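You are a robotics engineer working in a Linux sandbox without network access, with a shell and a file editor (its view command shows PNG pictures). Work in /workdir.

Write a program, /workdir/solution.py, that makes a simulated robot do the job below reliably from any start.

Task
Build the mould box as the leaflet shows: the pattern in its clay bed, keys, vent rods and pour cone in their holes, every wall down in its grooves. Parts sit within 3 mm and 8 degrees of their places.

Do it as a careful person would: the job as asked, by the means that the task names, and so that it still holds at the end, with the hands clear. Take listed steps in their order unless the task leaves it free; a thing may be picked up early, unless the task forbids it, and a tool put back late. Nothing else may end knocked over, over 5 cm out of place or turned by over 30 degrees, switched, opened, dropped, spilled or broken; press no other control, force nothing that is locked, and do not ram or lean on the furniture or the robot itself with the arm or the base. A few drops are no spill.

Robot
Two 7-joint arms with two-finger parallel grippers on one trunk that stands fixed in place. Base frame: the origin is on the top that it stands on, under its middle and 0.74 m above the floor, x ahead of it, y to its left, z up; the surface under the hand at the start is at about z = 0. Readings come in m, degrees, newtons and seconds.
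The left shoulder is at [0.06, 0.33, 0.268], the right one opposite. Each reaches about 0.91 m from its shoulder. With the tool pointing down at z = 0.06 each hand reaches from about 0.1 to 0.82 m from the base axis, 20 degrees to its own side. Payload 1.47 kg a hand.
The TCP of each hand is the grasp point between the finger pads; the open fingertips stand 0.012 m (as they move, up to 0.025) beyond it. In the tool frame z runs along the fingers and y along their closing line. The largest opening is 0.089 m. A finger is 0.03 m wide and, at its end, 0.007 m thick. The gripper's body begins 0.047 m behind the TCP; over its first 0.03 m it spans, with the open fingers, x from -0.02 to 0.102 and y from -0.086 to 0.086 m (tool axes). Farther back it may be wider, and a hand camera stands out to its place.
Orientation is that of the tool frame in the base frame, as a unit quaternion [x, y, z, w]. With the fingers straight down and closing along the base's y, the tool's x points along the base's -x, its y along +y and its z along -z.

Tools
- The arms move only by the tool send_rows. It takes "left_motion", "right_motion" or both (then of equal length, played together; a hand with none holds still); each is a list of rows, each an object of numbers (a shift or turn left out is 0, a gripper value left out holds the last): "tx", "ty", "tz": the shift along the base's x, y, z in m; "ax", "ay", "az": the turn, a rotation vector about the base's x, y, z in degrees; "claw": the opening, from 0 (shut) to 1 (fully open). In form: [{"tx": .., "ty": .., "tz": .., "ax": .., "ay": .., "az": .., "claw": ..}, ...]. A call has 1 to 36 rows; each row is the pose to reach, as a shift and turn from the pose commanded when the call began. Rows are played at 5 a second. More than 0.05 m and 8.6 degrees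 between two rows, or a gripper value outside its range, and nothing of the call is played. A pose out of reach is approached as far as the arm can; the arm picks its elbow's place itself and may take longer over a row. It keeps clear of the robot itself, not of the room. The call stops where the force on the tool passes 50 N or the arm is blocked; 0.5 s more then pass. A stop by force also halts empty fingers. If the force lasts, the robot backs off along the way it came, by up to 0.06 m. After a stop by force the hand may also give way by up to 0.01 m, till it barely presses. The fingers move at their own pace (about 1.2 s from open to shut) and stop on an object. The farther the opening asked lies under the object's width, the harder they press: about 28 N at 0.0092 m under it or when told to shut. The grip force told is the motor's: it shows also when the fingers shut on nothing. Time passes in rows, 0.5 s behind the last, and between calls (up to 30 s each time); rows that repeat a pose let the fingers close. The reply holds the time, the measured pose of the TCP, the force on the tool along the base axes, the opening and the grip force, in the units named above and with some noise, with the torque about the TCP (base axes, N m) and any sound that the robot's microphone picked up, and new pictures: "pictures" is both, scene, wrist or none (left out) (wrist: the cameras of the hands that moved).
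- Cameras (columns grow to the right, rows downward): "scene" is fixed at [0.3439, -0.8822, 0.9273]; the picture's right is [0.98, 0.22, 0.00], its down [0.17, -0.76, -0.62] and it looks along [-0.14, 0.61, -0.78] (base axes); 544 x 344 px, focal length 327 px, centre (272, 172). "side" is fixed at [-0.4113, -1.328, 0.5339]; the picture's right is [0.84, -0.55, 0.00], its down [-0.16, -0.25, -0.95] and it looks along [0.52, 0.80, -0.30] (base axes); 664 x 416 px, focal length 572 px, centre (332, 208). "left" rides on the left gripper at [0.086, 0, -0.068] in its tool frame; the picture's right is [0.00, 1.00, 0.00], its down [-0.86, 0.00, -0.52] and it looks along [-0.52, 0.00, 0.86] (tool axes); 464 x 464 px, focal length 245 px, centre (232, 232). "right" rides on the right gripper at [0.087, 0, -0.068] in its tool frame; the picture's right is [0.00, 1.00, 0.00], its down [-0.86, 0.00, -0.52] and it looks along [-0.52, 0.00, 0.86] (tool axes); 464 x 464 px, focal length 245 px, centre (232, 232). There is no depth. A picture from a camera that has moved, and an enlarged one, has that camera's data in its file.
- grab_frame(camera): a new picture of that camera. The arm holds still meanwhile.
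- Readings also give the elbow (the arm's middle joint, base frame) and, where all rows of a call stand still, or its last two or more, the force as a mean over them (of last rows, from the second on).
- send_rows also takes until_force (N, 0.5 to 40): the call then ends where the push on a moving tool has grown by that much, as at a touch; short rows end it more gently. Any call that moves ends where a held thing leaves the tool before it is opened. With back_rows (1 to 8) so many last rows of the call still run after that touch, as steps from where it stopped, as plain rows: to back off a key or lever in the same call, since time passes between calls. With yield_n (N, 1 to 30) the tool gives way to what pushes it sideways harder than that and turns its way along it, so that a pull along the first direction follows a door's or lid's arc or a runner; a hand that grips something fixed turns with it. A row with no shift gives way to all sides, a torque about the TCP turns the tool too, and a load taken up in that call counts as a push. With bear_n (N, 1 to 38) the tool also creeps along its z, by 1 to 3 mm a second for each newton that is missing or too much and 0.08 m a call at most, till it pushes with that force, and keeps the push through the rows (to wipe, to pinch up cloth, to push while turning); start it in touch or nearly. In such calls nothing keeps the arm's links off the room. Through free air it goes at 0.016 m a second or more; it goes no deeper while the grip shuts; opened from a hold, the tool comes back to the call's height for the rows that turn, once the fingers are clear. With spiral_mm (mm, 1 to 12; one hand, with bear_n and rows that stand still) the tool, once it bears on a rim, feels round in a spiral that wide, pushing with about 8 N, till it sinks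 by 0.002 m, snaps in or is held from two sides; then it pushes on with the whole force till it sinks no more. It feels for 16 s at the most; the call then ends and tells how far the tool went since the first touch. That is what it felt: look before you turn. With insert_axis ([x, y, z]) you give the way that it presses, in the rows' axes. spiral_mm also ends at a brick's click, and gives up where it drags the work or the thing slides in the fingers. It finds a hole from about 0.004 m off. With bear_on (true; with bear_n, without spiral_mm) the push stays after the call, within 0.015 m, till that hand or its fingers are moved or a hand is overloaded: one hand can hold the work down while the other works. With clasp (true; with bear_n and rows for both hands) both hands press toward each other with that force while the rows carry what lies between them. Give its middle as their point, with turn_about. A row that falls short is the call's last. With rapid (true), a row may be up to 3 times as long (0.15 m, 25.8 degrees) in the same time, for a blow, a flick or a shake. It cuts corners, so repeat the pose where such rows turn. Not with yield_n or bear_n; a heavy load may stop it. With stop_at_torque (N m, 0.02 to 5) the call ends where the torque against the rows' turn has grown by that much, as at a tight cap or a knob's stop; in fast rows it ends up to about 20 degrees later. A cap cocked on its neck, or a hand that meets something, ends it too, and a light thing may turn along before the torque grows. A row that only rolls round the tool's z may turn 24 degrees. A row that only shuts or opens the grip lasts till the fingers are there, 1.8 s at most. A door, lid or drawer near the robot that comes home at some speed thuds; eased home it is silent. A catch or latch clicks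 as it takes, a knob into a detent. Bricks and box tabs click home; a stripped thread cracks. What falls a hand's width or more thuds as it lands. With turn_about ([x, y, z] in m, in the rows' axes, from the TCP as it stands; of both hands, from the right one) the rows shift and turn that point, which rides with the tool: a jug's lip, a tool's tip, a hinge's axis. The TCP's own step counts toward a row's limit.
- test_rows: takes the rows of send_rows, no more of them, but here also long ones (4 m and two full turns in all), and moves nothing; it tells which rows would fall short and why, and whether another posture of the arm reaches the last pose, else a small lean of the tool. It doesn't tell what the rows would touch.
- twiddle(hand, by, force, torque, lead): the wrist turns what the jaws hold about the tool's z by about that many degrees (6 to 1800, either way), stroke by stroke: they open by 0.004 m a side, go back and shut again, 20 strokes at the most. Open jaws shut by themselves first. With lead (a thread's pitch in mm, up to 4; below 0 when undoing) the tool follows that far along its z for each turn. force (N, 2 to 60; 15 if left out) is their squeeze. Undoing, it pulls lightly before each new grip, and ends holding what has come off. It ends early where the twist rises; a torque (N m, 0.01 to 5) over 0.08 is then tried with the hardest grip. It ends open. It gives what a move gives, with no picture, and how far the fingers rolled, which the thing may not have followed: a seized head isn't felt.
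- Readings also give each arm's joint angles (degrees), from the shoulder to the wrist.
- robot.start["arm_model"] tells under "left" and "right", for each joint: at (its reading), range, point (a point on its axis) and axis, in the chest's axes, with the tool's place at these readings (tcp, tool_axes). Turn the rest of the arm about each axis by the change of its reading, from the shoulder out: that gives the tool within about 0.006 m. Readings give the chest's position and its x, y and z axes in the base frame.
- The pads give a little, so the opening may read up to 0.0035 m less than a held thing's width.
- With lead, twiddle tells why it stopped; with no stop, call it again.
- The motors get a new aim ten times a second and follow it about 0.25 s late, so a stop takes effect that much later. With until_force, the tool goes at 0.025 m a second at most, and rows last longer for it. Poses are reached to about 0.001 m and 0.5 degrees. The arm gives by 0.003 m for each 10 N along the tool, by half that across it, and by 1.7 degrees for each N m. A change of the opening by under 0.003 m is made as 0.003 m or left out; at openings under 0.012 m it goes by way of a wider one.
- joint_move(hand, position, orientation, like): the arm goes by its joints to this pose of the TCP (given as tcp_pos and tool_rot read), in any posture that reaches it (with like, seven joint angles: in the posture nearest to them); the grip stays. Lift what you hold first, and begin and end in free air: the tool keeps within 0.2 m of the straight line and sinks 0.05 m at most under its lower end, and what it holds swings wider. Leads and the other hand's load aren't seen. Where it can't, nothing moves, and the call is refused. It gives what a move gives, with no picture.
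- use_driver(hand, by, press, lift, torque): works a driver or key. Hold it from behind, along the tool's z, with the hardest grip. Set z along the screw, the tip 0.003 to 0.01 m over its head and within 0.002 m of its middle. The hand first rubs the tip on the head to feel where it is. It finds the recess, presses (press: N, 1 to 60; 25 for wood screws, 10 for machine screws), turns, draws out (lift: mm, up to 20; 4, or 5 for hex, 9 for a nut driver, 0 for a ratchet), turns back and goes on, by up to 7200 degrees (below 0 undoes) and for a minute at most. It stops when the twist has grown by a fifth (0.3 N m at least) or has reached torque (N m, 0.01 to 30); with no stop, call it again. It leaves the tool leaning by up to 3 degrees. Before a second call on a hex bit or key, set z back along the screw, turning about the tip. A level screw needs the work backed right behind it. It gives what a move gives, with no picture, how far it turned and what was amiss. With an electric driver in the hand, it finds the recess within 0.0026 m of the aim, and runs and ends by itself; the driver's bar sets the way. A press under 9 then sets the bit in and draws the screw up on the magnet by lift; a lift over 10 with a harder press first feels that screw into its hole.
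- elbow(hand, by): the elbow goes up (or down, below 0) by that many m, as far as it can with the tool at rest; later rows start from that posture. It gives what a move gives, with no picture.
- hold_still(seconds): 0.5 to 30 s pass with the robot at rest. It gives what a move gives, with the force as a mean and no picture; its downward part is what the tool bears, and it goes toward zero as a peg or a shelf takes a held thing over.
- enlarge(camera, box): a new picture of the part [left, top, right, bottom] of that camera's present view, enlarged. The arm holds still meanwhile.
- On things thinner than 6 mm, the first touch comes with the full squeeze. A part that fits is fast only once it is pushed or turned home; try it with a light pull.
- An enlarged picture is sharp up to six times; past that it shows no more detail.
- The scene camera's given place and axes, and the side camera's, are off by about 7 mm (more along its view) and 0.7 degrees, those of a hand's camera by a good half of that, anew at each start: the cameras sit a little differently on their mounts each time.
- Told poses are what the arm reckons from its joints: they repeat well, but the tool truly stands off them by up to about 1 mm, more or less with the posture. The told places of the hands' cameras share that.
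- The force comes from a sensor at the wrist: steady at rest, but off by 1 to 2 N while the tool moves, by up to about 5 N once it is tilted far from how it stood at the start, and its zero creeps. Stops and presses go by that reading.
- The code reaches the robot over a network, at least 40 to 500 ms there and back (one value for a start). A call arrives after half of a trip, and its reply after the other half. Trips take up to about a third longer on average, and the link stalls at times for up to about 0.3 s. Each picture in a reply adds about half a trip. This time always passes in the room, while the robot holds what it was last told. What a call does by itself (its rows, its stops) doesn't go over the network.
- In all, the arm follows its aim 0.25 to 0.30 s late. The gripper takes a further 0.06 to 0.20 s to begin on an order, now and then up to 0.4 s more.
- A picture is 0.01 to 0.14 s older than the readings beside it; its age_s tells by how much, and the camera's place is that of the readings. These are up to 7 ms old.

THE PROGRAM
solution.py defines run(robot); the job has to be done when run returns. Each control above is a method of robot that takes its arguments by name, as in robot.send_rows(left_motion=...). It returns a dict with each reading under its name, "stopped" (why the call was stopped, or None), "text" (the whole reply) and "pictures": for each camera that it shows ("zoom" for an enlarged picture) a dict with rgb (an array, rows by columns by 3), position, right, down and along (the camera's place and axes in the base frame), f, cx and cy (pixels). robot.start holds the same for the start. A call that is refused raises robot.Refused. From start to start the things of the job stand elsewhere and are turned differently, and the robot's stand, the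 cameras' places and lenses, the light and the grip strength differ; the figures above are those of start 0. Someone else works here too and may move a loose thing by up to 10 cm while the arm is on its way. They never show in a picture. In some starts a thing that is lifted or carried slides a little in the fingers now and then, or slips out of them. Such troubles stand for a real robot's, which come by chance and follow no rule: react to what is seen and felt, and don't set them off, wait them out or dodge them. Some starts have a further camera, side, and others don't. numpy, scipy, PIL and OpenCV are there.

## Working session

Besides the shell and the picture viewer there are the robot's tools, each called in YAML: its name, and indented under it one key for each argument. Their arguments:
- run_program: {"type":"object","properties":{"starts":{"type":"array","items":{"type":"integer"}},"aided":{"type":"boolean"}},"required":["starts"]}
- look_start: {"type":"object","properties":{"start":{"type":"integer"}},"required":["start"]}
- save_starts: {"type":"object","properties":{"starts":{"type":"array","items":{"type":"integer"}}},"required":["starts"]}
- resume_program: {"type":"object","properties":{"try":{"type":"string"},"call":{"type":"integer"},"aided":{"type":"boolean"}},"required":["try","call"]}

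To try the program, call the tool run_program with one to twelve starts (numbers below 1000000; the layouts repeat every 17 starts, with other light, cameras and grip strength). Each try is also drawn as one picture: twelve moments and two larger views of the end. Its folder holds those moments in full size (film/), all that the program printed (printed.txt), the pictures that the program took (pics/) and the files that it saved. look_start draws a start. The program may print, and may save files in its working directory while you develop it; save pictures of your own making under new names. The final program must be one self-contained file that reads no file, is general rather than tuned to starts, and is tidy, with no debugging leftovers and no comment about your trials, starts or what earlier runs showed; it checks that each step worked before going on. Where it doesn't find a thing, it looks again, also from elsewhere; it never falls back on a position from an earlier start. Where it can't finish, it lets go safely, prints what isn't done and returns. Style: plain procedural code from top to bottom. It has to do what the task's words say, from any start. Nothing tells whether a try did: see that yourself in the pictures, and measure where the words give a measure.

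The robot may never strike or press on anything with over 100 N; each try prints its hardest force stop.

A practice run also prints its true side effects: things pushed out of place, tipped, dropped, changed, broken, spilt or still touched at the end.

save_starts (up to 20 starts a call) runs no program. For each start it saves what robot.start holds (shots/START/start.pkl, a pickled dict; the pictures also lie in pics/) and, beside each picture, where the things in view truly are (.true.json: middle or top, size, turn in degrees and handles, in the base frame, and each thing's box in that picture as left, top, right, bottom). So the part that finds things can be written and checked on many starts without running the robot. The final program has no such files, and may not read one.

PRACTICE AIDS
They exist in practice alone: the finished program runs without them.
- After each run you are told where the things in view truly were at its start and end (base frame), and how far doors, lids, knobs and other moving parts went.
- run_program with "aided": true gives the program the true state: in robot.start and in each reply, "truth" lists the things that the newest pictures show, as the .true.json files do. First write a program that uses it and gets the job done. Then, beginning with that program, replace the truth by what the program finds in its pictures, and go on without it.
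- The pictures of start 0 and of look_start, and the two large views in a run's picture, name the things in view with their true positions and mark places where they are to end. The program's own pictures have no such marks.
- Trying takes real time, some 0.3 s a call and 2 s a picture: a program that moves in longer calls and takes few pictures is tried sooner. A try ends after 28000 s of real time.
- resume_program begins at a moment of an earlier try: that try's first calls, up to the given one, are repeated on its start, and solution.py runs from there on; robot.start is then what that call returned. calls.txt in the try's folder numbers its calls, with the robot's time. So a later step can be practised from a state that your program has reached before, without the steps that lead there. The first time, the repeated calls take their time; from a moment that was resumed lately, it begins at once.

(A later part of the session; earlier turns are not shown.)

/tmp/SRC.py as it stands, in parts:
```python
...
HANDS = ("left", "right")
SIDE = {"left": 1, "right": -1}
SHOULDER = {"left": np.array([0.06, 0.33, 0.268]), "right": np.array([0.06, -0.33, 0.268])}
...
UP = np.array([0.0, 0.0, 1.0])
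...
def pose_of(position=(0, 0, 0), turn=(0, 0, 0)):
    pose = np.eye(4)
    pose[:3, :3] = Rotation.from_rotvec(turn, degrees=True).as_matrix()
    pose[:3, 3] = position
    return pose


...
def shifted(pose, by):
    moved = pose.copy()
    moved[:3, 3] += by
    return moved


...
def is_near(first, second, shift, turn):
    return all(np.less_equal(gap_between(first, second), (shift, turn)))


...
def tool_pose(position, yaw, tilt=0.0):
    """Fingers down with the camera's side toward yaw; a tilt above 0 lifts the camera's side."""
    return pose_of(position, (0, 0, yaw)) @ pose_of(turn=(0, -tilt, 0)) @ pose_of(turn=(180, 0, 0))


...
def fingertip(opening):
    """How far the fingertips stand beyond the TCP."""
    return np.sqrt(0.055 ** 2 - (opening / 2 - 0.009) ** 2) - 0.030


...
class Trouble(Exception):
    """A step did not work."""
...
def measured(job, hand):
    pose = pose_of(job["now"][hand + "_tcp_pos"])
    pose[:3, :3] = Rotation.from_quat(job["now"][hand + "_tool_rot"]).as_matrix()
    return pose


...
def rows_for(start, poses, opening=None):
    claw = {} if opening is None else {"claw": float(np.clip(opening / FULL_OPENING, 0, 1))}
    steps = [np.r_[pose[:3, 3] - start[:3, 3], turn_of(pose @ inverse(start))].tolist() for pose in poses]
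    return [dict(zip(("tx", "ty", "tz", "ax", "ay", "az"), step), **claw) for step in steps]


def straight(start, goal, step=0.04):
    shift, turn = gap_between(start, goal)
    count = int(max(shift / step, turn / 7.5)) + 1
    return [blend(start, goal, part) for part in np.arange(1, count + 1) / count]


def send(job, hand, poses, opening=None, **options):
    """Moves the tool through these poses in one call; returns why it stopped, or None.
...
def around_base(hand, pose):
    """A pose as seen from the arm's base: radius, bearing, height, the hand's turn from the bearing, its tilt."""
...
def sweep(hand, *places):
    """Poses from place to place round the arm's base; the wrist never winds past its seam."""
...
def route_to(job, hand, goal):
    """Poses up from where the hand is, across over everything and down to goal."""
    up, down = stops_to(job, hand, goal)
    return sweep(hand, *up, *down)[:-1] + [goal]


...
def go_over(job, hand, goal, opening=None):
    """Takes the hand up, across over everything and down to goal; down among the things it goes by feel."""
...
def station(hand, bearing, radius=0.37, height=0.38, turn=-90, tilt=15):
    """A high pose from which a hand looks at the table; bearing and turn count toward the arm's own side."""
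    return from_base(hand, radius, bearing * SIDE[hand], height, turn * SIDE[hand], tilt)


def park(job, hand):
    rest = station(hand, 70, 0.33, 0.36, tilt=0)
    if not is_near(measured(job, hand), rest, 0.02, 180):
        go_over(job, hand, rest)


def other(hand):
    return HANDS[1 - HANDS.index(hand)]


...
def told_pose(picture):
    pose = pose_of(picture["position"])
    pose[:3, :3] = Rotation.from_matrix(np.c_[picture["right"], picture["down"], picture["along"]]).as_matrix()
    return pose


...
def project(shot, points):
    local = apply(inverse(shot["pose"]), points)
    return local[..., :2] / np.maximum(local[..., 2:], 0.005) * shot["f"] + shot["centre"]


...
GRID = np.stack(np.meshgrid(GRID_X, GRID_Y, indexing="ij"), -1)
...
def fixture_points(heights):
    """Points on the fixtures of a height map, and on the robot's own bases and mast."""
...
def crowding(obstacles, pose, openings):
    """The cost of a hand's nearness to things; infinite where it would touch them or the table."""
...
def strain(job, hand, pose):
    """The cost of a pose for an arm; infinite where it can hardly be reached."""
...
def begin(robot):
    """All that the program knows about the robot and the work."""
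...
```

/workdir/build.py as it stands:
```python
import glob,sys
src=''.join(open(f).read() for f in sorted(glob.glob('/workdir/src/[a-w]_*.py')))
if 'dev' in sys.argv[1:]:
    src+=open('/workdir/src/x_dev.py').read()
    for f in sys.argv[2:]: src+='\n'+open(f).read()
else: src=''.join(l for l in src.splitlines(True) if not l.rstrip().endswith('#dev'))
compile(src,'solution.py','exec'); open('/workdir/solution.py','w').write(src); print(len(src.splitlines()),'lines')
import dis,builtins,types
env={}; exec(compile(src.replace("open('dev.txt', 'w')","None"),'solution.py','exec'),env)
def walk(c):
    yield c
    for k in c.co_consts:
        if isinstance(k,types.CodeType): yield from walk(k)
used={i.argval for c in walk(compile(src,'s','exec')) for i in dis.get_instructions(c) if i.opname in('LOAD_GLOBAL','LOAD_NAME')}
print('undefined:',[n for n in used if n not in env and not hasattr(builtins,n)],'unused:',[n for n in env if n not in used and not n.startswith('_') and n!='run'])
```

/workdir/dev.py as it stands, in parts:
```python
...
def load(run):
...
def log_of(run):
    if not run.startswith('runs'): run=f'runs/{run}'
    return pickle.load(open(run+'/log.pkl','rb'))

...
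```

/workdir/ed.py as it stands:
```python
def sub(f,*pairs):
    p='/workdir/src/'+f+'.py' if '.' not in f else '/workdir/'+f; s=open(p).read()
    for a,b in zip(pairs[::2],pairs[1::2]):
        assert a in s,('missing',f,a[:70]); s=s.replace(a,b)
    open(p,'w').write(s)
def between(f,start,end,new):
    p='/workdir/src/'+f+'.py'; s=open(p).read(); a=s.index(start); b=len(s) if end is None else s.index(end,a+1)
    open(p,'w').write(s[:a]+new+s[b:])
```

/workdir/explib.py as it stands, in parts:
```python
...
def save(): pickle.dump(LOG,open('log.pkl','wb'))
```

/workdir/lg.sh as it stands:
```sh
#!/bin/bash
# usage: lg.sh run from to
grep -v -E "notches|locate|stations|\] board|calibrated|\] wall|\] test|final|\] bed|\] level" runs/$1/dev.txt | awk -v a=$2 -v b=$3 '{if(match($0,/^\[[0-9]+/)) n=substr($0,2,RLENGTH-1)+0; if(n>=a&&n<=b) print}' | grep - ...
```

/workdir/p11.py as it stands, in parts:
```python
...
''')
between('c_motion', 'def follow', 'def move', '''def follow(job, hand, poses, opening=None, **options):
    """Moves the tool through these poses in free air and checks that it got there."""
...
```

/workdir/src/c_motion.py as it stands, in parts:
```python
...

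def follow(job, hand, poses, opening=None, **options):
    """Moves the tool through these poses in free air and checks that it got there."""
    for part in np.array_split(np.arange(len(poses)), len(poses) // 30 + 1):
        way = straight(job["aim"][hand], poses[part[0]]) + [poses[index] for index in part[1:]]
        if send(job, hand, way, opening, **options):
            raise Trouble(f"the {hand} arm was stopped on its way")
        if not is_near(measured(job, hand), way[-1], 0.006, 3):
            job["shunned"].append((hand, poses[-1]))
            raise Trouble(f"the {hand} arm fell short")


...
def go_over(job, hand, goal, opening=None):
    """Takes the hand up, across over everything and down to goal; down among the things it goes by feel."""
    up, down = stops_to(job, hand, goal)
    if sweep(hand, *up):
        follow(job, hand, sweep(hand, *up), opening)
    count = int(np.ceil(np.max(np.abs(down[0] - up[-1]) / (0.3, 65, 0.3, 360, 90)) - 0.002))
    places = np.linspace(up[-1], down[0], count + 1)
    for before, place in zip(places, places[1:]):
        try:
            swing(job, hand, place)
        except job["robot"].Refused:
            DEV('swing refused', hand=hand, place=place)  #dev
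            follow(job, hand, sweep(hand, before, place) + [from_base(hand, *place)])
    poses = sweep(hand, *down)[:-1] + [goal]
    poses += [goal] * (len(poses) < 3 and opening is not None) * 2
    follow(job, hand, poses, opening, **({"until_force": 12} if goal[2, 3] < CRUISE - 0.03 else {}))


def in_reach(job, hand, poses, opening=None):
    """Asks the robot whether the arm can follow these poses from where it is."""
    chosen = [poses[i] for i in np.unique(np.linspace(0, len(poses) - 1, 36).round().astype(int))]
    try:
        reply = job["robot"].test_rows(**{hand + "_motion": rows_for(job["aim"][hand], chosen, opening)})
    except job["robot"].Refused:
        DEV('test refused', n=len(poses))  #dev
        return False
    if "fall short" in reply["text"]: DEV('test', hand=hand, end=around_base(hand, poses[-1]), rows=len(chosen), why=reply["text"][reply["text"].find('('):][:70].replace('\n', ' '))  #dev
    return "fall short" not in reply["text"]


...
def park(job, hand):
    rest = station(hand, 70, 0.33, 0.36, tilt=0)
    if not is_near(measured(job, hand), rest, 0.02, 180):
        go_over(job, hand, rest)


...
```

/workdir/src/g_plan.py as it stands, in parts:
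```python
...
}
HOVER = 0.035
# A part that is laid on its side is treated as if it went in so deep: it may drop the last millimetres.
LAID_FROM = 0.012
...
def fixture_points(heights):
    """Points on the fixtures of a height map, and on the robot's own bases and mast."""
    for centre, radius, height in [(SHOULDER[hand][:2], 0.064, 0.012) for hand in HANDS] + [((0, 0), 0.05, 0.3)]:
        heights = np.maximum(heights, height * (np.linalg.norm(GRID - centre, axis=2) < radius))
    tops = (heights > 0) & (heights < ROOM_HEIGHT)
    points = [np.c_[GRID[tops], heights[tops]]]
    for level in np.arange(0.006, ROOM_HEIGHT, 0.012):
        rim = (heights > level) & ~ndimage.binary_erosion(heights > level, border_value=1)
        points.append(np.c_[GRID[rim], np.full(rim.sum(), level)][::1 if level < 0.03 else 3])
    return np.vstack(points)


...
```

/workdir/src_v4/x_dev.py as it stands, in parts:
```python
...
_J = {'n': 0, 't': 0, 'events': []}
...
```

View /workdir/runs/024_start98/film.png

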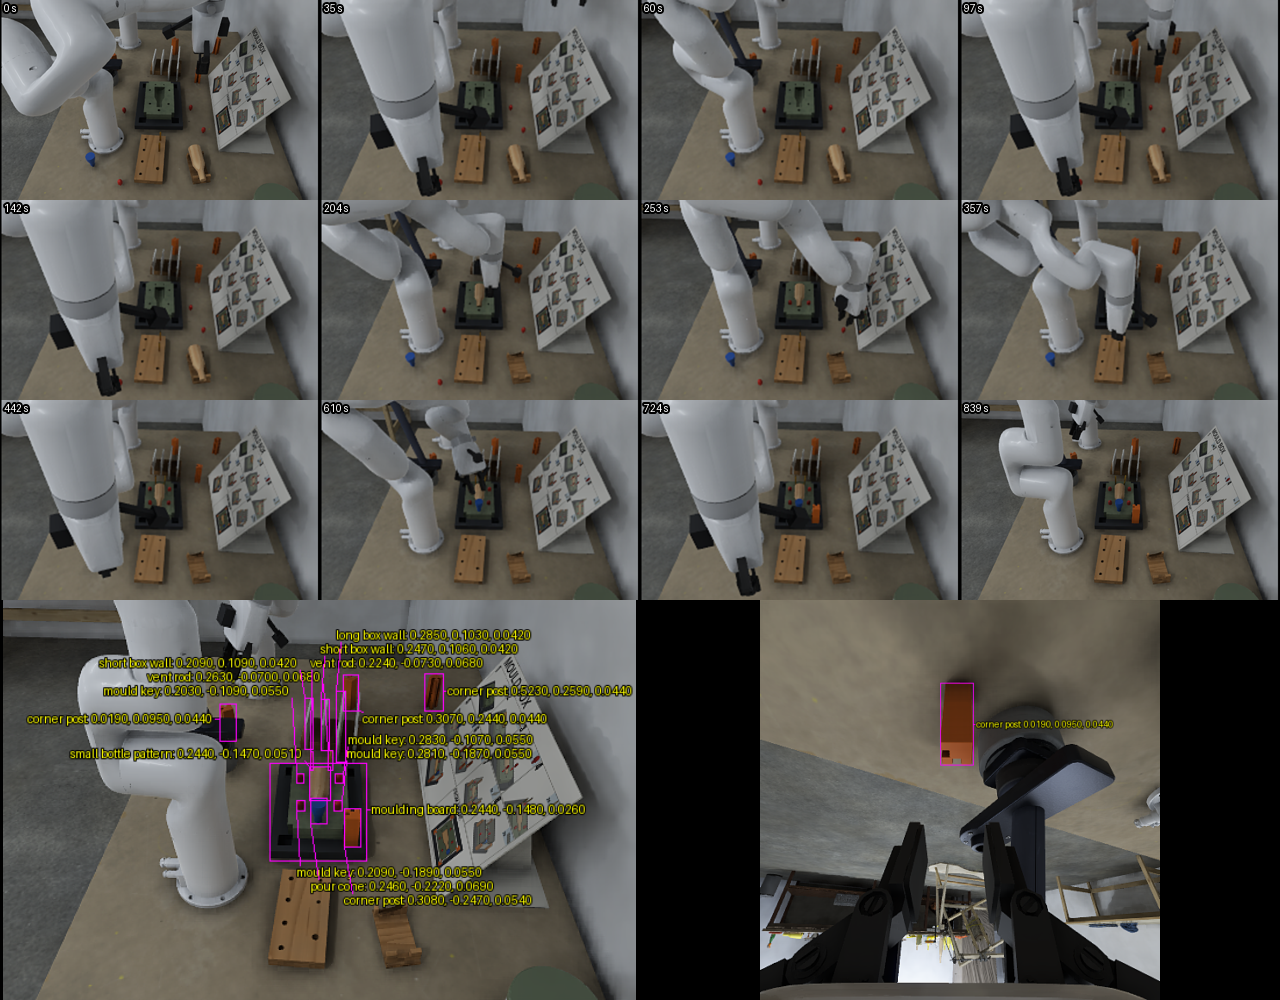

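```bash
cd /workdir && grep -E "plan post|test" runs/017_start47/dev.txt | cut -c1-200 | head -20; grep -E "plan post" runs/024_start87/dev.txt | cut -c1-200; sed -n '476,556p' runs/024_start98/calls.txt | awk '{print $4}' | uniq -c | tr '\n' ' '; cat dev.py | head -40
```

```text
[199 t372] plan post right cost 0.4 [0.49, 44.77, 0.08, -55.46, 0.0] -> [0.26, 18.41, 0.09, 72.8, -0.0]  w 26+12 cpu 32
[202 t377] plan post right cost 0.2 [0.49, 44.85, 0.08, 35.57, 0.0] -> [0.26, 18.41, 0.09, -17.2, -0.0]  w 26+12 cpu 32
[218 t406] test {'hand': 'right', 'end': [0.1509, 35.7799, 0.0868, 55.4757, -35.0], 'rows': 36, 'why': '(row 12: the arm would meet the other arm; short by 0.032 m and 8.0 de'}
[219 t406] test {'hand': 'right', 'end': [0.4262, 96.5698, 0.0804, 33.3539, -35.0], 'rows': 25, 'why': '(row 17: the arm would meet the other arm; short by 0.032 m and 8.0 de'}
[221 t413] test {'hand': 'left', 'end': [0.4549, -57.807, 0.0868, -30.9373, -35.0], 'rows': 36, 'why': '(row 15: joint 2, 7 at its end (1 is at the shoulder); short by 0.057 '}
[222 t413] test {'hand': 'left', 'end': [0.2416, -101.6439, 0.0804, -128.4324, -35.0], 'rows': 36, 'why': '(row 28: joint 2, 7 at its end (1 is at the shoulder); short by 0.02 m'}
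[223 t413] plan post right cost 14.1 [0.42, 96.33, 0.09, -146.41, 20.0] -> [0.37, 48.95, 0.1, 42.31, 20.0]  w 26+12 cpu 34
[227 t424] test {'hand': 'right', 'end': [0.3706, 49.7594, 0.0794, 131.4962, -35.0], 'rows': 36, 'why': '(row 21: the arm would meet the other arm; short by 0.015 m and 0.0 de'}
[228 t424] test {'hand': 'right', 'end': [0.4214, 96.0536, 0.073, 30.7901, -35.0], 'rows': 36, 'why': '(row 32: the arm would meet the other arm; short by 0.053 m and 0.0 de'}
[231 t436] test {'hand': 'left', 'end': [0.4467, -57.5895, 0.0794, -121.1548, -35.0], 'rows': 36, 'why': '(row 17: joint 2, 7 at its end (1 is at the shoulder); short by 0.039 '}
[232 t436] test {'hand': 'left', 'end': [0.245, -100.4531, 0.073, -132.7033, -35.0], 'rows': 36, 'why': '(row 29: joint 2, 7 at its end (1 is at the shoulder); short by 0.039 '}
[233 t436] test {'hand': 'left', 'end': [0.4332, -56.0709, 0.078, -32.6734, 45.0], 'rows': 36, 'why': '(row 18: joint 2, 4 at its end (1 is at the shoulder); short by 0.008 '}
[234 t436] test {'hand': 'left', 'end': [0.2344, -97.0352, 0.0716, -46.1211, 45.0], 'rows': 34, 'why': '(row 30: joint 2, 4 at its end (1 is at the shoulder); short by 0.008 '}
[235 t436] test {'hand': 'left', 'end': [0.4409, -58.8655, 0.0808, 60.1211, 35.0], 'rows': 36, 'why': "(row 20: the arm would meet the robot's body; short by 0.018 m and 0.0"}
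[236 t436] test {'hand': 'left', 'end': [0.2373, -102.4886, 0.0744, 49.3323, 35.0], 'rows': 31, 'why': "(row 31: the arm would meet the robot's body; short by 0.018 m and 0.0"}
[237 t436] test {'hand': 'right', 'end': [0.1369, 25.9665, 0.0747, -114.7108, -55.0], 'rows': 36, 'why': "(row 34: the arm would meet the robot's body; short by 0.04 m and 0.0 "}
[239 t436] test {'hand': 'right', 'end': [0.1369, 25.9665, 0.0747, 65.2892, 55.0], 'rows': 36, 'why': "(row 14: the arm would meet the robot's body; short by 0.008 m and 31."}
[240 t436] test {'hand': 'right', 'end': [0.4299, 93.5308, 0.0683, 123.3129, 55.0], 'rows': 36, 'why': "(row 24: the arm would meet the robot's body; short by 0.003 m and 29."}
[241 t436] test {'hand': 'right', 'end': [0.3631, 51.1153, 0.0808, -49.8597, 35.0], 'rows': 36, 'why': '(row 18: the arm would meet the other arm; short by 0.02 m and 1.0 deg'}
[242 t436] test {'hand': 'right', 'end': [0.4313, 96.8336, 0.0744, -149.9899, 35.0], 'rows': 35, 'why': '(row 28: the arm would meet the other arm; short by 0.028 m and 2.0 de'}
[389 t539] plan post right cost 0.3 [0.39, 30.25, 0.08, -38.98, -0.0] -> [0.29, 24.39, 0.09, 62.26, 0.0]  w 26+12 cpu 46
[395 t546] plan post right cost 0.3 [0.39, 30.15, 0.08, 51.61, 0.0] -> [0.36, 41.93, 0.09, -45.28, 0.0]  w 26+12 cpu 46
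[416 t576] plan post right cost 0.2 [0.49, 45.02, 0.08, -4.65, -0.0] -> [0.29, 24.48, 0.09, 62.27, 0.0]  w 26+12 cpu 46
[422 t583] plan post right cost 0.5 [0.49, 44.93, 0.08, -94.54, 0.0] -> [0.29, 24.48, 0.09, 62.27, 0.0]  w 26+12 cpu 47
[443 t614] plan post right cost 9.1 [0.39, 85.93, 0.08, -40.97, -20.0] -> [0.15, 63.37, 0.09, -66.58, -20.0]  w 26+12 cpu 48
[449 t629] plan post right cost 9.0 [0.39, 85.86, 0.08, -39.14, -20.0] -> [0.27, 74.48, 0.09, 12.31, -20.0]  w 26+12 cpu 48
[494 t670] plan post left cost 1.4 [0.37, -13.39, 0.08, 18.69, 0.0] -> [0.47, -32.01, 0.08, 2.01, -0.0] RELAY w 26+12 cpu 51
[518 t710] plan post right cost 6.2 [0.57, 45.55, 0.08, -75.55, -20.0] -> [0.15, 62.48, 0.09, -65.18, -20.0]  w 26+12 cpu 51
      3 send_rows       1 grab_frame       3 test_rows       1 send_rows       2 joint_move       1 send_rows       8 test_rows       1 send_rows       3 joint_move       1 send_rows       1 grab_frame       1 send_rows       3 joint_move       1 send_rows       1 test_rows       3 joint_move       1 send_rows       1 grab_frame       1 enlarge       1 test_rows       1 send_rows       1 joint_move       1 send_rows       1 grab_frame       1 enlarge       1 test_rows       1 send_rows       1 joint_move       1 send_rows       1 grab_frame       1 enlarge       3 test_rows       1 send_rows       2 joint_move       1 send_rows       2 test_rows       3 joint_move       1 send_rows       1 grab_frame       1 send_rows       3 joint_move       1 send_rows      12 test_rows       1 send_rows import pickle,glob,sys,time
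import numpy as np
from PIL import Image
SRC=''.join(open(f).read() for f in sorted(glob.glob('/workdir/src/[a-w]_*.py')))
exec(compile(SRC,'/tmp/SRC.py','exec'))
def DEV(*a,**k): pass
open('/tmp/SRC.py','w').write(SRC)
NAME={'small bottle pattern':'pattern','mould key':'key','vent rod':'rod','pour cone':'cone','corner post':'post','short box wall':'short wall','long box wall':'long wall'}
def true_pose(t):
    k=NAME[t['name']]; T=pose_of(t['centre'],(0,0,t['yaw']))@pose_of(turn=(0,t['tilt'],0))@pose_of((0,0,-PARTS[k]['length']/2)); return k,T
def show(ims,cols,name='view/s.png',size=None,labels=None):
    out=[]
    for i,im in enumerate(ims):
        im=np.asarray(im)
        if im.ndim==2: im=np.dstack([im*255.]*3)
        im=np.clip(im,0,255).astype(np.uint8)
        if size: im=cv2.resize(im,(size,int(size*im.shape[0]/im.shape[1])),interpolation=cv2.INTER_AREA if size<im.shape[1] else cv2.INTER_CUBIC)
        im=np.ascontiguousarray(im)
        if labels: cv2.putText(im,str(labels[i]),(3,13),0,0.42,(255,255,0),1,cv2.LINE_AA)
        out.append(im)
    while len(out)%cols: out.append(out[0]*0)
    Image.fromarray(np.vstack([np.hstack(out[i:i+cols]) for i in range(0,len(out),cols)])).save(name)
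RUNS=['runs/008_start13']+[f'runs/009_start{s}' for s in (17,18,20,25,27,29)]
def load(run):
    L=pickle.load(open(run+'/log.pkl','rb'))
    job=dict(mount={h:np.eye(4) for h in HANDS},cast={h:np.zeros(2) for h in HANDS})
    st=L[0]['start']; job['now']=st; job['bracket']={h:inverse(told_pose(st['pictures'][h]))@measured(job,h) for h in HANDS}
    shots=[]
    for l in L:
        if 'st' not in l: shots.append(None); continue
        job['now']=l['st']; s=make_shot(job,l['hand'],l['pic']); s['tag']=l['tag']; s['truth']=l.get('truth'); shots.append(s)
    return job,L,shots
def set_cast(job,shots):
    g=np.array([(x,y,0) for x in np.arange(.15,.5,.01) for y in np.arange(-.4,.4,.01)])
    for h in HANDS:
        v=[]
        for t in shots:
            if t and t['hand']==h and t['f']<300:
                a,bb,l=log_colour(t); uv=project(t,g); ok=sample(t['free'],uv)>.99; v.append(np.c_[sample(a,uv),sample(bb,uv)][ok])
        if v: job['cast'][h][:]=np.median(np.vstack(v),0)
```

```bash
cd /workdir && cat > t29.py <<'EOF'
from dev import *
import sys
np.set_printoptions(linewidth=200,suppress=True,precision=3)
L=log_of(sys.argv[1]); a,b=map(int,sys.argv[2:4]); h=sys.argv[4]
for l in L:
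    if a<=l['n']<=b and l['tag'] not in('notches','test','inspect'):
        job=dict(now=l['now']); print(l['n'],l['tag'],around_base(h,measured(job,h)),l['now'][h+'_joint angles'],l['now'][h+'_ft_force'],l['now'][h+'_gripper_width'])
EOF
python3 t29.py 024_start98 555 600 right; python3 - <<'EOF'
import pickle
s=pickle.load(open('/workdir/shots/0/start.pkl','rb')) if __import__('os').path.exists('/workdir/shots/0/start.pkl') else None
import glob
s=s or pickle.load(open(glob.glob('/workdir/shots/*/start.pkl')[0],'rb'))
print(s['arm_model']['left'])
EOF
ls runs/024_start98/film runs/024_start98/pics | head -30
```

```text
555 plan [  0.33  -69.938   0.36   89.635  -0.074] [-66.4, -28.2, -2.6, 121.8, -1.3, 86.6, -88.3] [-1.1, -0.4, -0.8] 0.0887
561 check [  0.432  92.854   0.152 -62.927 -24.998] [101.6, 9.9, -19.5, 118.4, 24.2, 70.2, 40.1] [-0.8, -0.5, -0.6] 0.0388
564 reached [  0.43   93.117   0.03  -65.138 -24.997] [100.7, 23.2, -17.0, 123.3, 34.0, 54.6, 31.2] [-1.0, -0.4, -0.7] 0.0388
565 gripped [  0.43   92.956   0.03  -65.022 -24.838] [100.6, 23.1, -17.1, 123.2, 33.9, 54.7, 31.2] [0.2, -0.3, 1.1] 0.0272
569 trouble [  0.485  46.804   0.077  13.033 -25.142] [52.1, 32.9, -3.9, 95.8, -2.7, 76.1, -10.3] [-0.8, -0.7, -0.2] 0.026
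575 held [  0.43   92.969   0.09  -64.99  -24.997] [89.3, 14.7, -6.0, 122.7, 25.4, 60.2, 39.1] [-0.9, -0.5, -1.2] 0.026
582 trouble [  0.435  92.729   0.194 -64.457 -25.625] [86.5, 6.3, -4.6, 115.5, 22.0, 74.8, 44.6] [-0.9, -0.5, -1.0] 0.032
585 trouble [  0.435  92.729   0.194 -64.457 -25.625] [86.5, 6.3, -4.6, 115.5, 22.0, 74.8, 44.6] [-1.1, -0.4, -0.9] 0.032
588 trouble [  0.435  92.729   0.194 -64.457 -25.625] [86.5, 6.3, -4.6, 115.5, 22.0, 74.8, 44.6] [-1.1, -0.5, -0.9] 0.032
591 trouble [  0.435  92.729   0.194 -64.457 -25.625] [86.5, 6.3, -4.6, 115.5, 22.0, 74.8, 44.6] [-0.9, -0.4, -0.8] 0.032
{'at': [24.69, 9.95, 16.99, 97.03, -3.0, 73.46, -137.7], 'range': [[-175.0, 175.0], [-116.0, 118.0], [-175.0, 175.0], [-3.0, 181.0], [-175.0, 175.0], [-95.0, 178.0], [-175.0, 175.0]], 'point': [[0.06, 0.33, 0.0], [0.06, 0.33, 0.0], [0.106, 0.3089, 0.2886], [0.1445, 0.2743, 0.28], [0.4064, 0.0415, 0.2567], [0.4064, 0.0415, 0.2567], [0.4626, -0.0096, 0.1597]], 'axis': [[0.0, 0.0, -1.0], [0.4177, 0.9086, 0.0], [-0.1569, 0.0721, -0.985], [0.6609, 0.7488, -0.0505], [-0.7092, 0.6451, 0.2845], [0.6728, 0.7398, -0.0003], [0.0, 0.0004, 1.0]], 'slides': [False, False, False, False, False, False, False], 'tcp': [0.4626, -0.0097, 0.0099], 'tool_axes': [[-1.0, -0.0002, 0.0], [-0.0002, 1.0, -0.0004], [0.0, -0.0004, -1.0]]}
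runs/024_start98/film:
00_0s.png
01_35s.png
02_60s.png
03_97s.png
04_142s.png
05_204s.png
06_253s.png
07_357s.png
08_442s.png
09_610s.png
10_724s.png
11_839s.png

runs/024_start98/pics:
000_left.json
000_left.png
000_right.json
000_right.png
000_scene.json
000_scene.png
000_side.json
000_side.png
001_left.json
001_left.png
002_right.json
002_right.png
014_left.json
014_left.png
019_left.json
```

```bash
cd /workdir && cat > exp_mast.py <<'EOF'
def run(robot):
    job = begin(robot); _J['job'] = job
    job["fixtures"] = fixture_points(np.zeros(GRID.shape[:2]))
    for hand in HANDS[::-1]: park(job, hand)
    post = pose_of((0.018, 0.088, 0), (0, 0, 127))
    ob = (np.zeros((0, 3)), job["fixtures"])
    for hand in HANDS:
        for name, rest in (("A", (70, 0.33)), ("B", (70, 0.47)), ("C", (100, 0.47)))[:1 if hand == "left" else 3]:
            go_over(job, other(hand), station(other(hand), *rest, 0.36, tilt=0))
            for side in (0, 90, 180, 270):
                line = []
                for tilt in (-55, -45, -35, -20, -10, 0, 10, 20, 35, 45, 55):
                    tool = post @ tool_pose((0, 0, 0.077), side, tilt) @ pose_of((0, 0, 0.013 - fingertip(0.026)))
                    over = shifted(tool, UP * 0.06)
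                    way = route_to(job, hand, over) + straight(over, shifted(tool, -0.01 * UP), 0.02)
                    chosen = [way[i] for i in np.unique(np.linspace(0, len(way) - 1, 36).round().astype(int))]
                    try: t = robot.test_rows(**{hand + "_motion": rows_for(job["aim"][hand], chosen, 0.038)})["text"]
                    except robot.Refused: t = "refused"
                    why = "ok" if "fall short" not in t else "body" if "body" in t else "arm" if "other arm" in t else "j" + "".join(c for c in t[t.find("joint"):t.find("at its")] if c.isdigit()) if "at its" in t else "?"
                    line.append(f"{tilt}:{why}{'' if strain(job, hand, tool) < 99 else 'S'}{'' if crowding(ob, tool, [0.038]) < 99 else 'C'}")
                print(hand, name, round(around_base(hand, tool)[3]), " ".join(line))
        park(job, other(hand))
    for hand in HANDS:
        park(job, other(hand))
        go_over(job, hand, tool_pose((0.2, 0.15 * SIDE[hand], 0.25), 20 * SIDE[hand], -30))
        robot.grab_frame(camera=hand)
        park(job, hand)
EOF
python3 build.py dev exp_mast.py
```

```text
2043 lines
undefined: [] unused: []
```

run_program:
  starts: [13]
  aided: true

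```text
start 13: the program ran to its end; ended at 59 s after 206 calls; force stops 0; side effects: none; picture: runs/025_start13/film.png
truly, at the start (base frame, m): moulding board middle [0.244, -0.148, 0.026], turned -89.0 degrees; small bottle pattern middle [0.382, -0.43, 0.028], turned -164.0 degrees; mould key middle [0.106, -0.194, 0.015], turned 120.0 degrees; mould key middle [0.371, -0.167, 0.015], turned -8.0 degrees; mould key middle [0.412, -0.281, 0.015], turned 64.0 degrees; mould key middle [0.138, -0.5, 0.015], turned -23.0 degrees; vent rod middle [0.255, -0.338, 0.036], turned -92.0 degrees; vent rod middle [0.254, -0.383, 0.036], turned -92.0 degrees; pour cone middle [0.038, -0.438, 0.029], turned 113.0 degrees; corner post middle [0.411, 0.018, 0.044], turned 170.0 degrees; corner post middle [0.018, 0.088, 0.044], turned 127.0 degrees; corner post middle [0.307, 0.244, 0.044], turned 53.0 degrees; corner post middle [0.523, 0.259, 0.044], turned -131.0 degrees; short box wall middle [0.209, 0.109, 0.042], turned -94.0 degrees; short box wall middle [0.247, 0.106, 0.042], turned -94.0 degrees; long box wall middle [0.285, 0.103, 0.042], turned -94.0 degrees
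truly, at the end (base frame, m): moulding board middle [0.244, -0.148, 0.026], turned -89.0 degrees; small bottle pattern middle [0.382, -0.43, 0.028], turned -164.0 degrees; mould key middle [0.106, -0.194, 0.015], turned 120.0 degrees; mould key middle [0.371, -0.167, 0.015], turned -8.0 degrees; mould key middle [0.412, -0.281, 0.015], turned 64.0 degrees; mould key middle [0.138, -0.5, 0.015], turned -23.0 degrees; vent rod middle [0.255, -0.338, 0.036], turned -92.0 degrees; vent rod middle [0.254, -0.383, 0.036], turned -92.0 degrees; pour cone middle [0.038, -0.438, 0.029], turned 113.0 degrees; corner post middle [0.411, 0.018, 0.044], turned 170.0 degrees; corner post middle [0.018, 0.088, 0.044], turned 127.0 degrees; corner post middle [0.307, 0.244, 0.044], turned 53.0 degrees; corner post middle [0.523, 0.259, 0.044], turned -131.0 degrees; short box wall middle [0.209, 0.109, 0.042], turned -94.0 degrees; short box wall middle [0.247, 0.106, 0.042], turned -94.0 degrees; long box wall middle [0.285, 0.103, 0.042], turned -94.0 degrees
left A -135 -55:j27 -45:j27S -35:j27S -20:j27C -10:bodyC 0:bodyC 10:bodyC 20:bodyC 35:bodyC 45:bodyC 55:bodyC
left A -45 -55:bodyC -45:bodyC -35:bodyC -20:bodyC -10:bodyC 0:bodyC 10:okC 20:okC 35:j24SC 45:j24S 55:j24S
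left A 49 -55:bodyC -45:bodyC -35:bodyC -20:bodyC -10:bodyC 0:okC 10:okC 20:okC 35:bodyS 45:bodyS 55:body
left A 138 -55:bodyS -45:bodyS -35:bodyS -20:bodyC -10:okC 0:okC 10:okC 20:bodyC 35:bodyC 45:bodyC 55:bodyC
right A 32 -55:arm -45:arm -35:arm -20:armC -10:armC 0:okC 10:okC 20:bodyC 35:bodyC 45:bodyC 55:bodyC
right A 122 -55:bodyC -45:bodyC -35:bodyC -20:bodyC -10:bodyC 0:bodyC 10:bodyC 20:bodyC 35:bodyC 45:bodyS 55:body
right A -149 -55:bodyC -45:bodyC -35:bodyC -20:bodyC -10:okC 0:okC 10:okC 20:armC 35:arm 45:arm 55:arm
right A -60 -55:arm -45:armS -35:arm -20:armC -10:okC 0:okC 10:bodyC 20:bodyC 35:bodyC 45:bodyC 55:bodyC
right B 32 -55:arm -45:arm -35:ok -20:okC -10:okC 0:okC 10:okC 20:bodyC 35:bodyC 45:bodyC 55:bodyC
right B 122 -55:bodyC -45:bodyC -35:bodyC -20:bodyC -10:bodyC 0:bodyC 10:bodyC 20:bodyC 35:bodyC 45:bodyS 55:body
right B -149 -55:bodyC -45:bodyC -35:bodyC -20:bodyC -10:okC 0:okC 10:okC 20:okC 35:ok 45:ok 55:ok
right B -60 -55:ok -45:okS -35:ok -20:okC -10:okC 0:okC 10:bodyC 20:bodyC 35:bodyC 45:bodyC 55:bodyC
right C 32 -55:arm -45:ok -35:ok -20:okC -10:okC 0:okC 10:okC 20:bodyC 35:bodyC 45:bodyC 55:bodyC
right C 122 -55:bodyC -45:bodyC -35:bodyC -20:bodyC -10:bodyC 0:bodyC 10:bodyC 20:bodyC 35:bodyC 45:bodyS 55:body
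right C -149 -55:bodyC -45:bodyC -35:bodyC -20:bodyC -10:okC 0:okC 10:okC 20:okC 35:ok 45:ok 55:ok
right C -60 -55:ok -45:okS -35:ok -20:okC -10:okC 0:okC 10:bodyC 20:bodyC 35:bodyC 45:bodyC 55:bodyC
```

```bash
cd /workdir && ls runs/025_start13/pics && cat > t30.py <<'EOF'
from dev import *
import json
ims=[]
for f in sorted(glob.glob('runs/025_start13/pics/*.png')):
    if '000_' in f and 'side' not in f: continue
    if f.split('/')[-1][:3] in ('001','002'): continue
    j=json.load(open(f[:-3]+'json')); im=np.array(Image.open(f).convert('RGB'))
    K=j.get('camera',j); 
    try: shot=dict(pose=told_pose(K),f=K['f'],centre=np.array([K['cx'],K['cy']]))
    except Exception as e: print(j); raise
    for z in (0,.05,.1,.15,.2,.25,.3):
        a=np.radians(np.arange(0,361,10)); p=project(shot,np.c_[.05*np.cos(a),.05*np.sin(a),a*0+z])
        cv2.polylines(im,[np.int32(p)],False,(0,255,0),1)
    ims.append(cv2.resize(im,(int(im.shape[1]*464/im.shape[0]),464)))
Image.fromarray(np.hstack(ims)).save('view/s.png')
EOF
python3 t30.py
```

```text
000_left.json
000_left.png
000_right.json
000_right.png
000_scene.json
000_scene.png
000_side.json
000_side.png
001_left.json
001_left.png
002_right.json
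002_right.png
204_left.json
204_left.png
213_right.json
213_right.png
```

View /workdir/view/s.png

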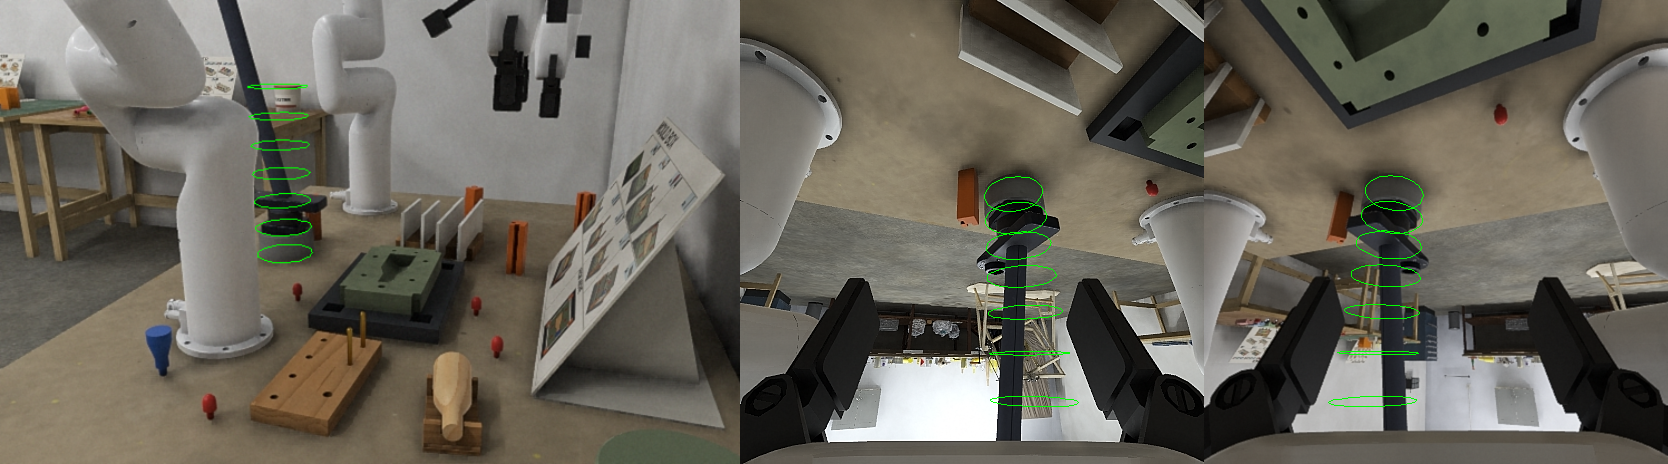

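```bash
cd /workdir && cat > p15.py <<'EOF'
from ed import *
sub('g_plan','''    for centre, radius, height in [(SHOULDER[hand][:2], 0.064, 0.012) for hand in HANDS] + [((0, 0), 0.05, 0.3)]:
''','''    for centre, radius, height in [(SHOULDER[hand][:2], 0.064, 0.012) for hand in HANDS] + MAST:
''','HOVER = 0.035\n','# Middle, radius and height of the foot and the pole of the mast between the arms.\nMAST = [((0, 0), 0.046, 0.1), ((-0.03, 0), 0.03, 0.3)]\nHOVER = 0.035\n')
sub('c_motion','station(hand, 70, 0.33, 0.36, tilt=0)','station(hand, 70, 0.44, 0.36, tilt=0)',
'''def follow(job, hand, poses, opening=None, **options):''','''def follow(job, hand, poses, opening=None, slack=0.006, **options):''',
'''        if send(job, hand, way, opening, **options):
            raise Trouble(f"the {hand} arm was stopped on its way")
        if not is_near(measured(job, hand), way[-1], 0.006, 3):''','''        stopped = send(job, hand, way, opening, **options)
        if stopped:
            raise Trouble(f"the {hand} arm was {stopped}")
        if not is_near(measured(job, hand), way[-1], slack, 500 * slack):''',
'follow(job, hand, sweep(hand, *up), opening)','follow(job, hand, sweep(hand, *up), opening, slack=0.04)')
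EOF
python3 p15.py; ./lg.sh 024_start95 300 760 | grep -B6 -A6 -E "trouble" | cut -c1-190 | head -60; grep -E "\] wall|fallen" runs/024_start95/dev.txt | cut -c1-150
```

```text
[358 t531] plan post right cost 3.7 [0.71,45.05,0.08,51.93,20] -> [0.24,1.54,0.09,90.55,20]  w 26+12
[363 t541] check [0.5,1.6,0] [0,0,-0.1] q 0.87 true-est [-0.1,1.1,-0] tilt 0
[376 t549] plan post left cost 5.4 [0.53,-16.79,0.08,23.7,0] -> [0.7,-69.7,0.09,-108.21,-0]  w 26+12
[380 t560] check [-2.1,-0.6,0] [0,0,-0.3] q 0.88 true-est [2,1.7,0] tilt 0
[383 t565] reached {'thin': False,'met': False,'height': 0.0002}
[384 t566] gripped 0.026 25.7 [0.2,-0.5,0.2] [0.2,0,-0]
[388 t576] trouble {'post: the left arm fell short'}
[394 t585] held [-0.5,0.1,-0.3] [0.5,-0.3,0] q 0.84 true-est [2.3,-0.4,1.3] tilt 1
[396 t588] down {'post',-0.0005}
[496 t700] fallen {'short wall','tried': 81,'score': 0.57,'all': [0.51,0.52,0.52,0.56,0.57]}
[496 t700] survey 4 filled 11
[502 t727] plan post right cost 2.1 [0.6,62.02,0.08,-3.31,-0] -> [0.24,2.01,0.09,89.7,-0]  w 26+12
[507 t739] check [1.6,0.6,0] [0,0,0.7] q 0.79 true-est [-0.2,1.1,0] tilt 0
--
[535 t779] check [1.9,-0.1,0] [0,0,-0.2] q 1.00 true-est [0,1.2,0] tilt 0
[538 t783] reached {'met': False,'height': -0.0007}
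[539 t785] gripped 0.006 25.0 [0.1,0.3,0.4] [-0,0,-0.2]
[545 t791] held [0.4,-0.1,-1.4] [0.1,-0.1,-0.2] q 0.83 true-est [0.3,1.6,0.9] tilt 0
[552 t813] put short wall short 0.3 [0,0.3,0.3] [-0.1,-0.1,0.2] [-0.6,0.6,0.5] 
[555 t816] inspect short wall [-0.1,-0.5,-0.9] [0.2,-0.1,-0] q 1.00 true-est [0.4,1,0.9] tilt 0
[555 t816] trouble {'short wall: the short wall is not to be seen'}
[653 t922] inspect rod [0.9,0.1,3.4] [-0.1,-0.4,0] q 0.84 true-est [-0.4,-0.2,-3.4] tilt 0
[653 t922] inspect post [-0.7,-0.6,-1.9] [0.1,0.1,0] q 0.64 true-est [0.2,1,1.5] tilt 0
[653 t922] inspect post [-0.1,-0.2,-2] [0.2,-0,-0] q 0.77 true-est [-0,0.9,1.6] tilt 0
[653 t922] survey 3 filled 13
[659 t938] plan short wall right cost 2.9 [0.51,43.53,0.08,53.5,0] -> [0.34,37.91,0.1,-36.12,0]  w 6+12
[663 t947] check [2.2,0.9,0] [0,0,-0.1] q 1.00 true-est [-0.8,0.9,0] tilt 0
[99 t107] wall {'kind': 'long wall', 'at': [0.502, 0.055, 0.006], 'score': 0.84}
[99 t107] wall {'kind': 'long wall', 'at': [0.464, 0.05, 0.006], 'score': 0.77}
[99 t107] wall {'kind': 'short wall', 'at': [0.39, 0.042, 0.006], 'score': 0.67}
[99 t107] wall {'kind': 'short wall', 'at': [0.428, 0.046, 0.006], 'score': 0.67}
[99 t107] wall {'kind': 'short wall', 'at': [0.762, 0.693, 0.006], 'score': 0.0}
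[99 t107] wall {'kind': 'short wall', 'at': [0.75, 0.693, 0.006], 'score': 0.0}
[99 t107] fallen {'kind': 'short wall', 'tried': 101, 'score': 0.77, 'all': [0.48, 0.52, 0.56, 0.75, 0.77]}
[496 t700] wall {'kind': 'long wall', 'at': [0.501, 0.055, 0.006], 'score': 0.99}
[496 t700] wall {'kind': 'long wall', 'at': [0.463, 0.051, 0.006], 'score': 0.92}
[496 t700] wall {'kind': 'short wall', 'at': [0.388, 0.042, 0.006], 'score': 0.81}
[496 t700] wall {'kind': 'short wall', 'at': [0.573, -0.208, 0.006], 'score': 0.08}
[496 t700] wall {'kind': 'short wall', 'at': [0.561, -0.22, 0.006], 'score': 0.1}
[496 t700] wall {'kind': 'short wall', 'at': [0.566, -0.051, 0.006], 'score': 0.09}
[496 t700] fallen {'kind': 'short wall', 'tried': 81, 'score': 0.57, 'all': [0.51, 0.52, 0.52, 0.56, 0.57]}
[653 t922] wall {'kind': 'long wall', 'at': [0.501, 0.055, 0.006], 'score': 0.97}
[653 t922] wall {'kind': 'long wall', 'at': [0.463, 0.051, 0.006], 'score': 0.83}
[653 t922] wall {'kind': 'short wall', 'at': [0.426, 0.046, 0.006], 'score': 0.85}
```

```bash
cd /workdir && ./lg.sh 024_start90 480 760 | grep -v -E "inspect|reached|gripped" | head -60; grep "level" runs/024_start90/dev.txt | cut -c1-120;  ./lg.sh 024_start87 0 760 | grep -E "survey|cone|trouble" | head
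```

```text
[485 t807] held [-5.3,-0.2,-2.8] [0,-4.6,-0.2] q 0.65 true-est [0.5,1.6,3.7] tilt 0
[492 t827] put long wall short 44.6 [0.5,-1.3,44.6] [0.2,-0.4,-0.5] [-0.2,-0.2,-1.2] 
[492 t827] again {}
[495 t828] held [0,-0.1,-2.7] [0.5,10.7,0.5] q 0.67 true-est [-0.2,0.4,7.8] tilt 17
[502 t850] put long wall short 22.2 [0.2,0.1,22.2] [0.3,-0.3,0.2] [-0.1,0.2,0.7] 
[502 t850] again {}
[505 t851] held [-1.4,0.1,-0.8] [0.1,11.3,-0.2] q 0.55 true-est [-0.3,-1.3,12] tilt 24
[512 t873] put long wall short 19.7 [0.4,0.2,19.7] [0.7,-0.3,0.2] [-1.1,0.7,1.1] 
[512 t873] again {}
[512 t873] trouble {'long wall: the long wall does not go in'}
[519 t884] held [0.3,-0,2] [-0,11.7,-0.1] q 0.56 true-est [2.2,-1.1,12.1] tilt 25
[521 t891] down {'long wall',0.006}
[621 t1010] survey 2 filled 14
   odd long wall [0.425,-0.123,0.036] axis [0,0,1] true-est [0.6,-0.9,0] tilt 0
[643 t1045] study long wall ['long wall [0.425,-0.123,0.036] axis [0,0,1] true-est [0.7,-0.5,0] tilt 0']
[645 t1045] plan long wall right cost 0.5 [0.42,29.48,0.07,-59.58,0] -> [0.55,52.41,0.1,22.61,0]  w 6+12
[649 t1055] check [-0.2,-0,0] [0,0,0.1] q 0.99 true-est [0.9,-0.5,0] tilt 0
[659 t1068] held [0.1,0.2,0.6] [0.2,-0.1,-0] q 0.73 true-est [0.1,1.1,0.1] tilt 0
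[666 t1091] put long wall short 0.3 [-0.4,-0.6,0.3] [0.2,-0.3,-0] [-0.2,0.2,1.4] 
[675 t1103] plan long wall left cost 3.2 [0.29,16.83,0.08,-89.87,0] -> [0.29,-42.29,0.1,117.36,-0]  w 6+12
[678 t1110] check [-0.4,0.9,-0] [0,0,0] q 0.99 true-est [56.8,-311.9,18] tilt 0
[688 t1125] held [-0.2,0.1,0.2] [0.3,-0.5,-0.1] q 0.76 true-est [119.8,-31.8,-109.6] tilt 0
[695 t1147] put long wall short 0.3 [-1,0.3,0.3] [0,0.1,-0.2] [0,0,0.2] 
[712 t1164] unseen {'rod'}
[431 t715] level {'met': True, 'height': -0.0014, 'force': [-0.4, 0.1, 0.0]}
[462 t770] level {'met': True, 'height': -0.0004, 'force': [0.3, 0.9, 0.2]}
[488 t819] level {'met': False, 'height': 0.0, 'force': [-0.1, -0.3, 4.3]}
[498 t840] level {'met': False, 'height': 0.0, 'force': [-0.2, 0.1, -0.5]}
[508 t864] level {'met': False, 'height': 0.0, 'force': [-1.1, 1.3, -0.2]}
[662 t1080] level {'met': True, 'height': 0.0002, 'force': [-0.3, 0.0, 1.5]}
[691 t1137] level {'met': True, 'height': -0.0002, 'force': [-0.3, 0.0, 0.6]}
[100 t107] survey 15 filled 0
[262 t379] trouble {'cone: the cone is not to be seen'}
[361 t484] survey 9 filled 7
[367 t503] plan cone right cost 5.1 [0.11,-102,0.06,-3,-35] -> [0.31,37.29,0.1,4.48,-35]  w 28+12
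[384 t536] put cone short -0.8 [-0.3,-0.1,-0.8] [0.1,0.1,-0.2] [0.3,0.1,0.6] 
[387 t539] inspect cone [-0.3,0.3,-0.2] [-0,0,0] q 0.98 true-est [0.8,0.7,0.2] tilt 0
```

```bash
cd /workdir && ./lg.sh 024_start90 470 486; sed -n 40,80p dev.py; cat src/e_fit.py | sed -n '/^def fit_height/,/^def /p'
```

```text
[471 t783] plan long wall left cost 0.5 [0.25,18.19,0.08,88.78,-0] -> [0.29,-42.35,0.1,-62.46,0]  w 6+12
[475 t792] check [-0.9,-0.3,0] [0,0,-0] q 0.93 true-est [2.4,-5.8,0] tilt 0
[478 t797] reached {'met': False,'height': -0.0001}
[479 t799] gripped 0.0061 27.0 [0.3,0,-0.1] [-0.1,0.1,-0.1]
[485 t807] held [-5.3,-0.2,-2.8] [0,-4.6,-0.2] q 0.65 true-est [0.5,1.6,3.7] tilt 0
        if v: job['cast'][h][:]=np.median(np.vstack(v),0)
def draw(shot,pose,outline,colour,reach=0.001,k=2,crop=None,gain=1.3):
    im=cv2.resize(np.clip(shot['rgb']*gain,0,255).astype(np.uint8),None,fx=k,fy=k,interpolation=cv2.INTER_CUBIC)
    pts,n=outline; uv=project(shot,apply(pose,pts))
    off,w=trace(shot,uv,n,max(2,reach/pixel_size(shot,pose[:3,3])),colour,np.ones_like(shot['free']))
    for p,ww in zip(uv,w):
        cv2.circle(im,tuple(np.int32(((p+.5)*k-.5)*16)),10,(255,255,0) if ww>.25 else (255,0,255),-1,cv2.LINE_AA,4)
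    if crop:
        c=((uv.min(0)+uv.max(0))/2*k).astype(int); r=int(np.ptp(uv,axis=0).max()*k*crop/2)+4
        im=cv2.getRectSubPix(im,(2*r,2*r),tuple(map(float,c)))
    return im
def compare(kind,pose,truth):
    best=None
    for t in truth:
        if NAME.get(t['name'])==kind:
            k,T=true_pose(t); d=(middle(k,pose)-middle(k,T))*1000
            a=np.degrees(np.arccos(np.clip(pose[:3,2]@T[:3,2],-1,1)))
            y=heading(pose[:3,0])-t['yaw']; y=(y+45)%90-45 if kind=='post' else (y+90)%180-90 if kind in WALLS else 0
            if best is None or np.linalg.norm(d)<best[0]: best=(np.linalg.norm(d),d.round(1).tolist(),round(float(a),1),round(float(y),1))
    return best[1:] if best else None
def unpack(d):
    s=dict(d,maps={},counts=True); s['rgb']=cv2.imdecode(d['jpg'],1).astype(np.float32); n=s['rgb'].shape[0]
    s['free']=np.unpackbits(d['freep'])[:n*s['rgb'].shape[1]].reshape(n,-1)>0; return s
def log_of(run):
    if not run.startswith('runs'): run=f'runs/{run}'
    return pickle.load(open(run+'/log.pkl','rb'))

def draw_features(F,pose,k=2,gain=1.3):
    s=F[0][0]; im=cv2.resize(np.clip(s['rgb']*gain,0,255).astype(np.uint8),None,fx=k,fy=k,interpolation=cv2.INTER_CUBIC)
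    for shot,usable,outline,colour in F:
        m=match_edges(shot,pose,outline(shot,pose),colour,.001,usable)
        if m:
            for p,ww,e in zip(project(shot,apply(pose,m['points'])),m['weights'],misfit(m,pose)):
                cv2.circle(im,tuple(np.int32(((p+.5)*k-.5)*16)),12,(255,0,255) if ww<.25 else (255,255,0) if abs(e)<.0005 else (0,255,255),-1,cv2.LINE_AA,4)
    return im
def fit_height(features, pose, pivot, lifts, swings=(0,), margin=0.05):
    """Like fit_pose, for a part that may stand higher or lower, or have swung about the pivot's y.

    Each lift and swing is first tried on the edges that it shifts. It has to beat the pose as given by the margin.
    """
    def telling(outline):
        def edges(shot, pose):
            points, normals = outline(shot, pose)
            upward = project(shot, apply(pose, points) + MM * UP) - project(shot, apply(pose, points))
            shift = np.abs((normals * upward).sum(1))
            keep = (shift > 0.6 * np.linalg.norm(upward, axis=1)) & (shift * pixel_size(shot, pose[:3, 3]) > 0.25 * MM)
            return points[keep], normals[keep]

        return edges

    def worth(fit):
        shift, turn = gap_between(pivot, fit[0] @ inverse(pose) @ pivot)
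        return fit[1] - margin * (shift > 0.003 or turn > 1.5) - 2 * shift - turn / 300

    if len(swings) > 1:
        trial, spread = features, [0.0007, 0.0003, 0.002, 0.2, 1.5, 0.2]
    else:
        trial = [(shot, usable, telling(outline), colour) for shot, usable, outline, colour in features]
        spread = [0.0005, 0, 0.002, 0, 0, 0]
    best = max((fit_pose(trial, shifted(pivot @ pose_of(turn=(0, swing, 0)) @ inverse(pivot) @ pose, UP * lift), pivot,
                         spread, 0.003) for lift, swing in itertools.product(lifts, swings)), key=worth)[0]
    if gap_between(best, pose)[1] < 1.5:
        best = shifted(pose, UP * (best @ inverse(pose) @ pivot - pivot)[2, 3])
    return fit_pose(features, best, pivot, [0.0005, 0.0003, 0.001, 0.2, 0.4, 0.2], 0.002)


def higher_than(height, outline):
```

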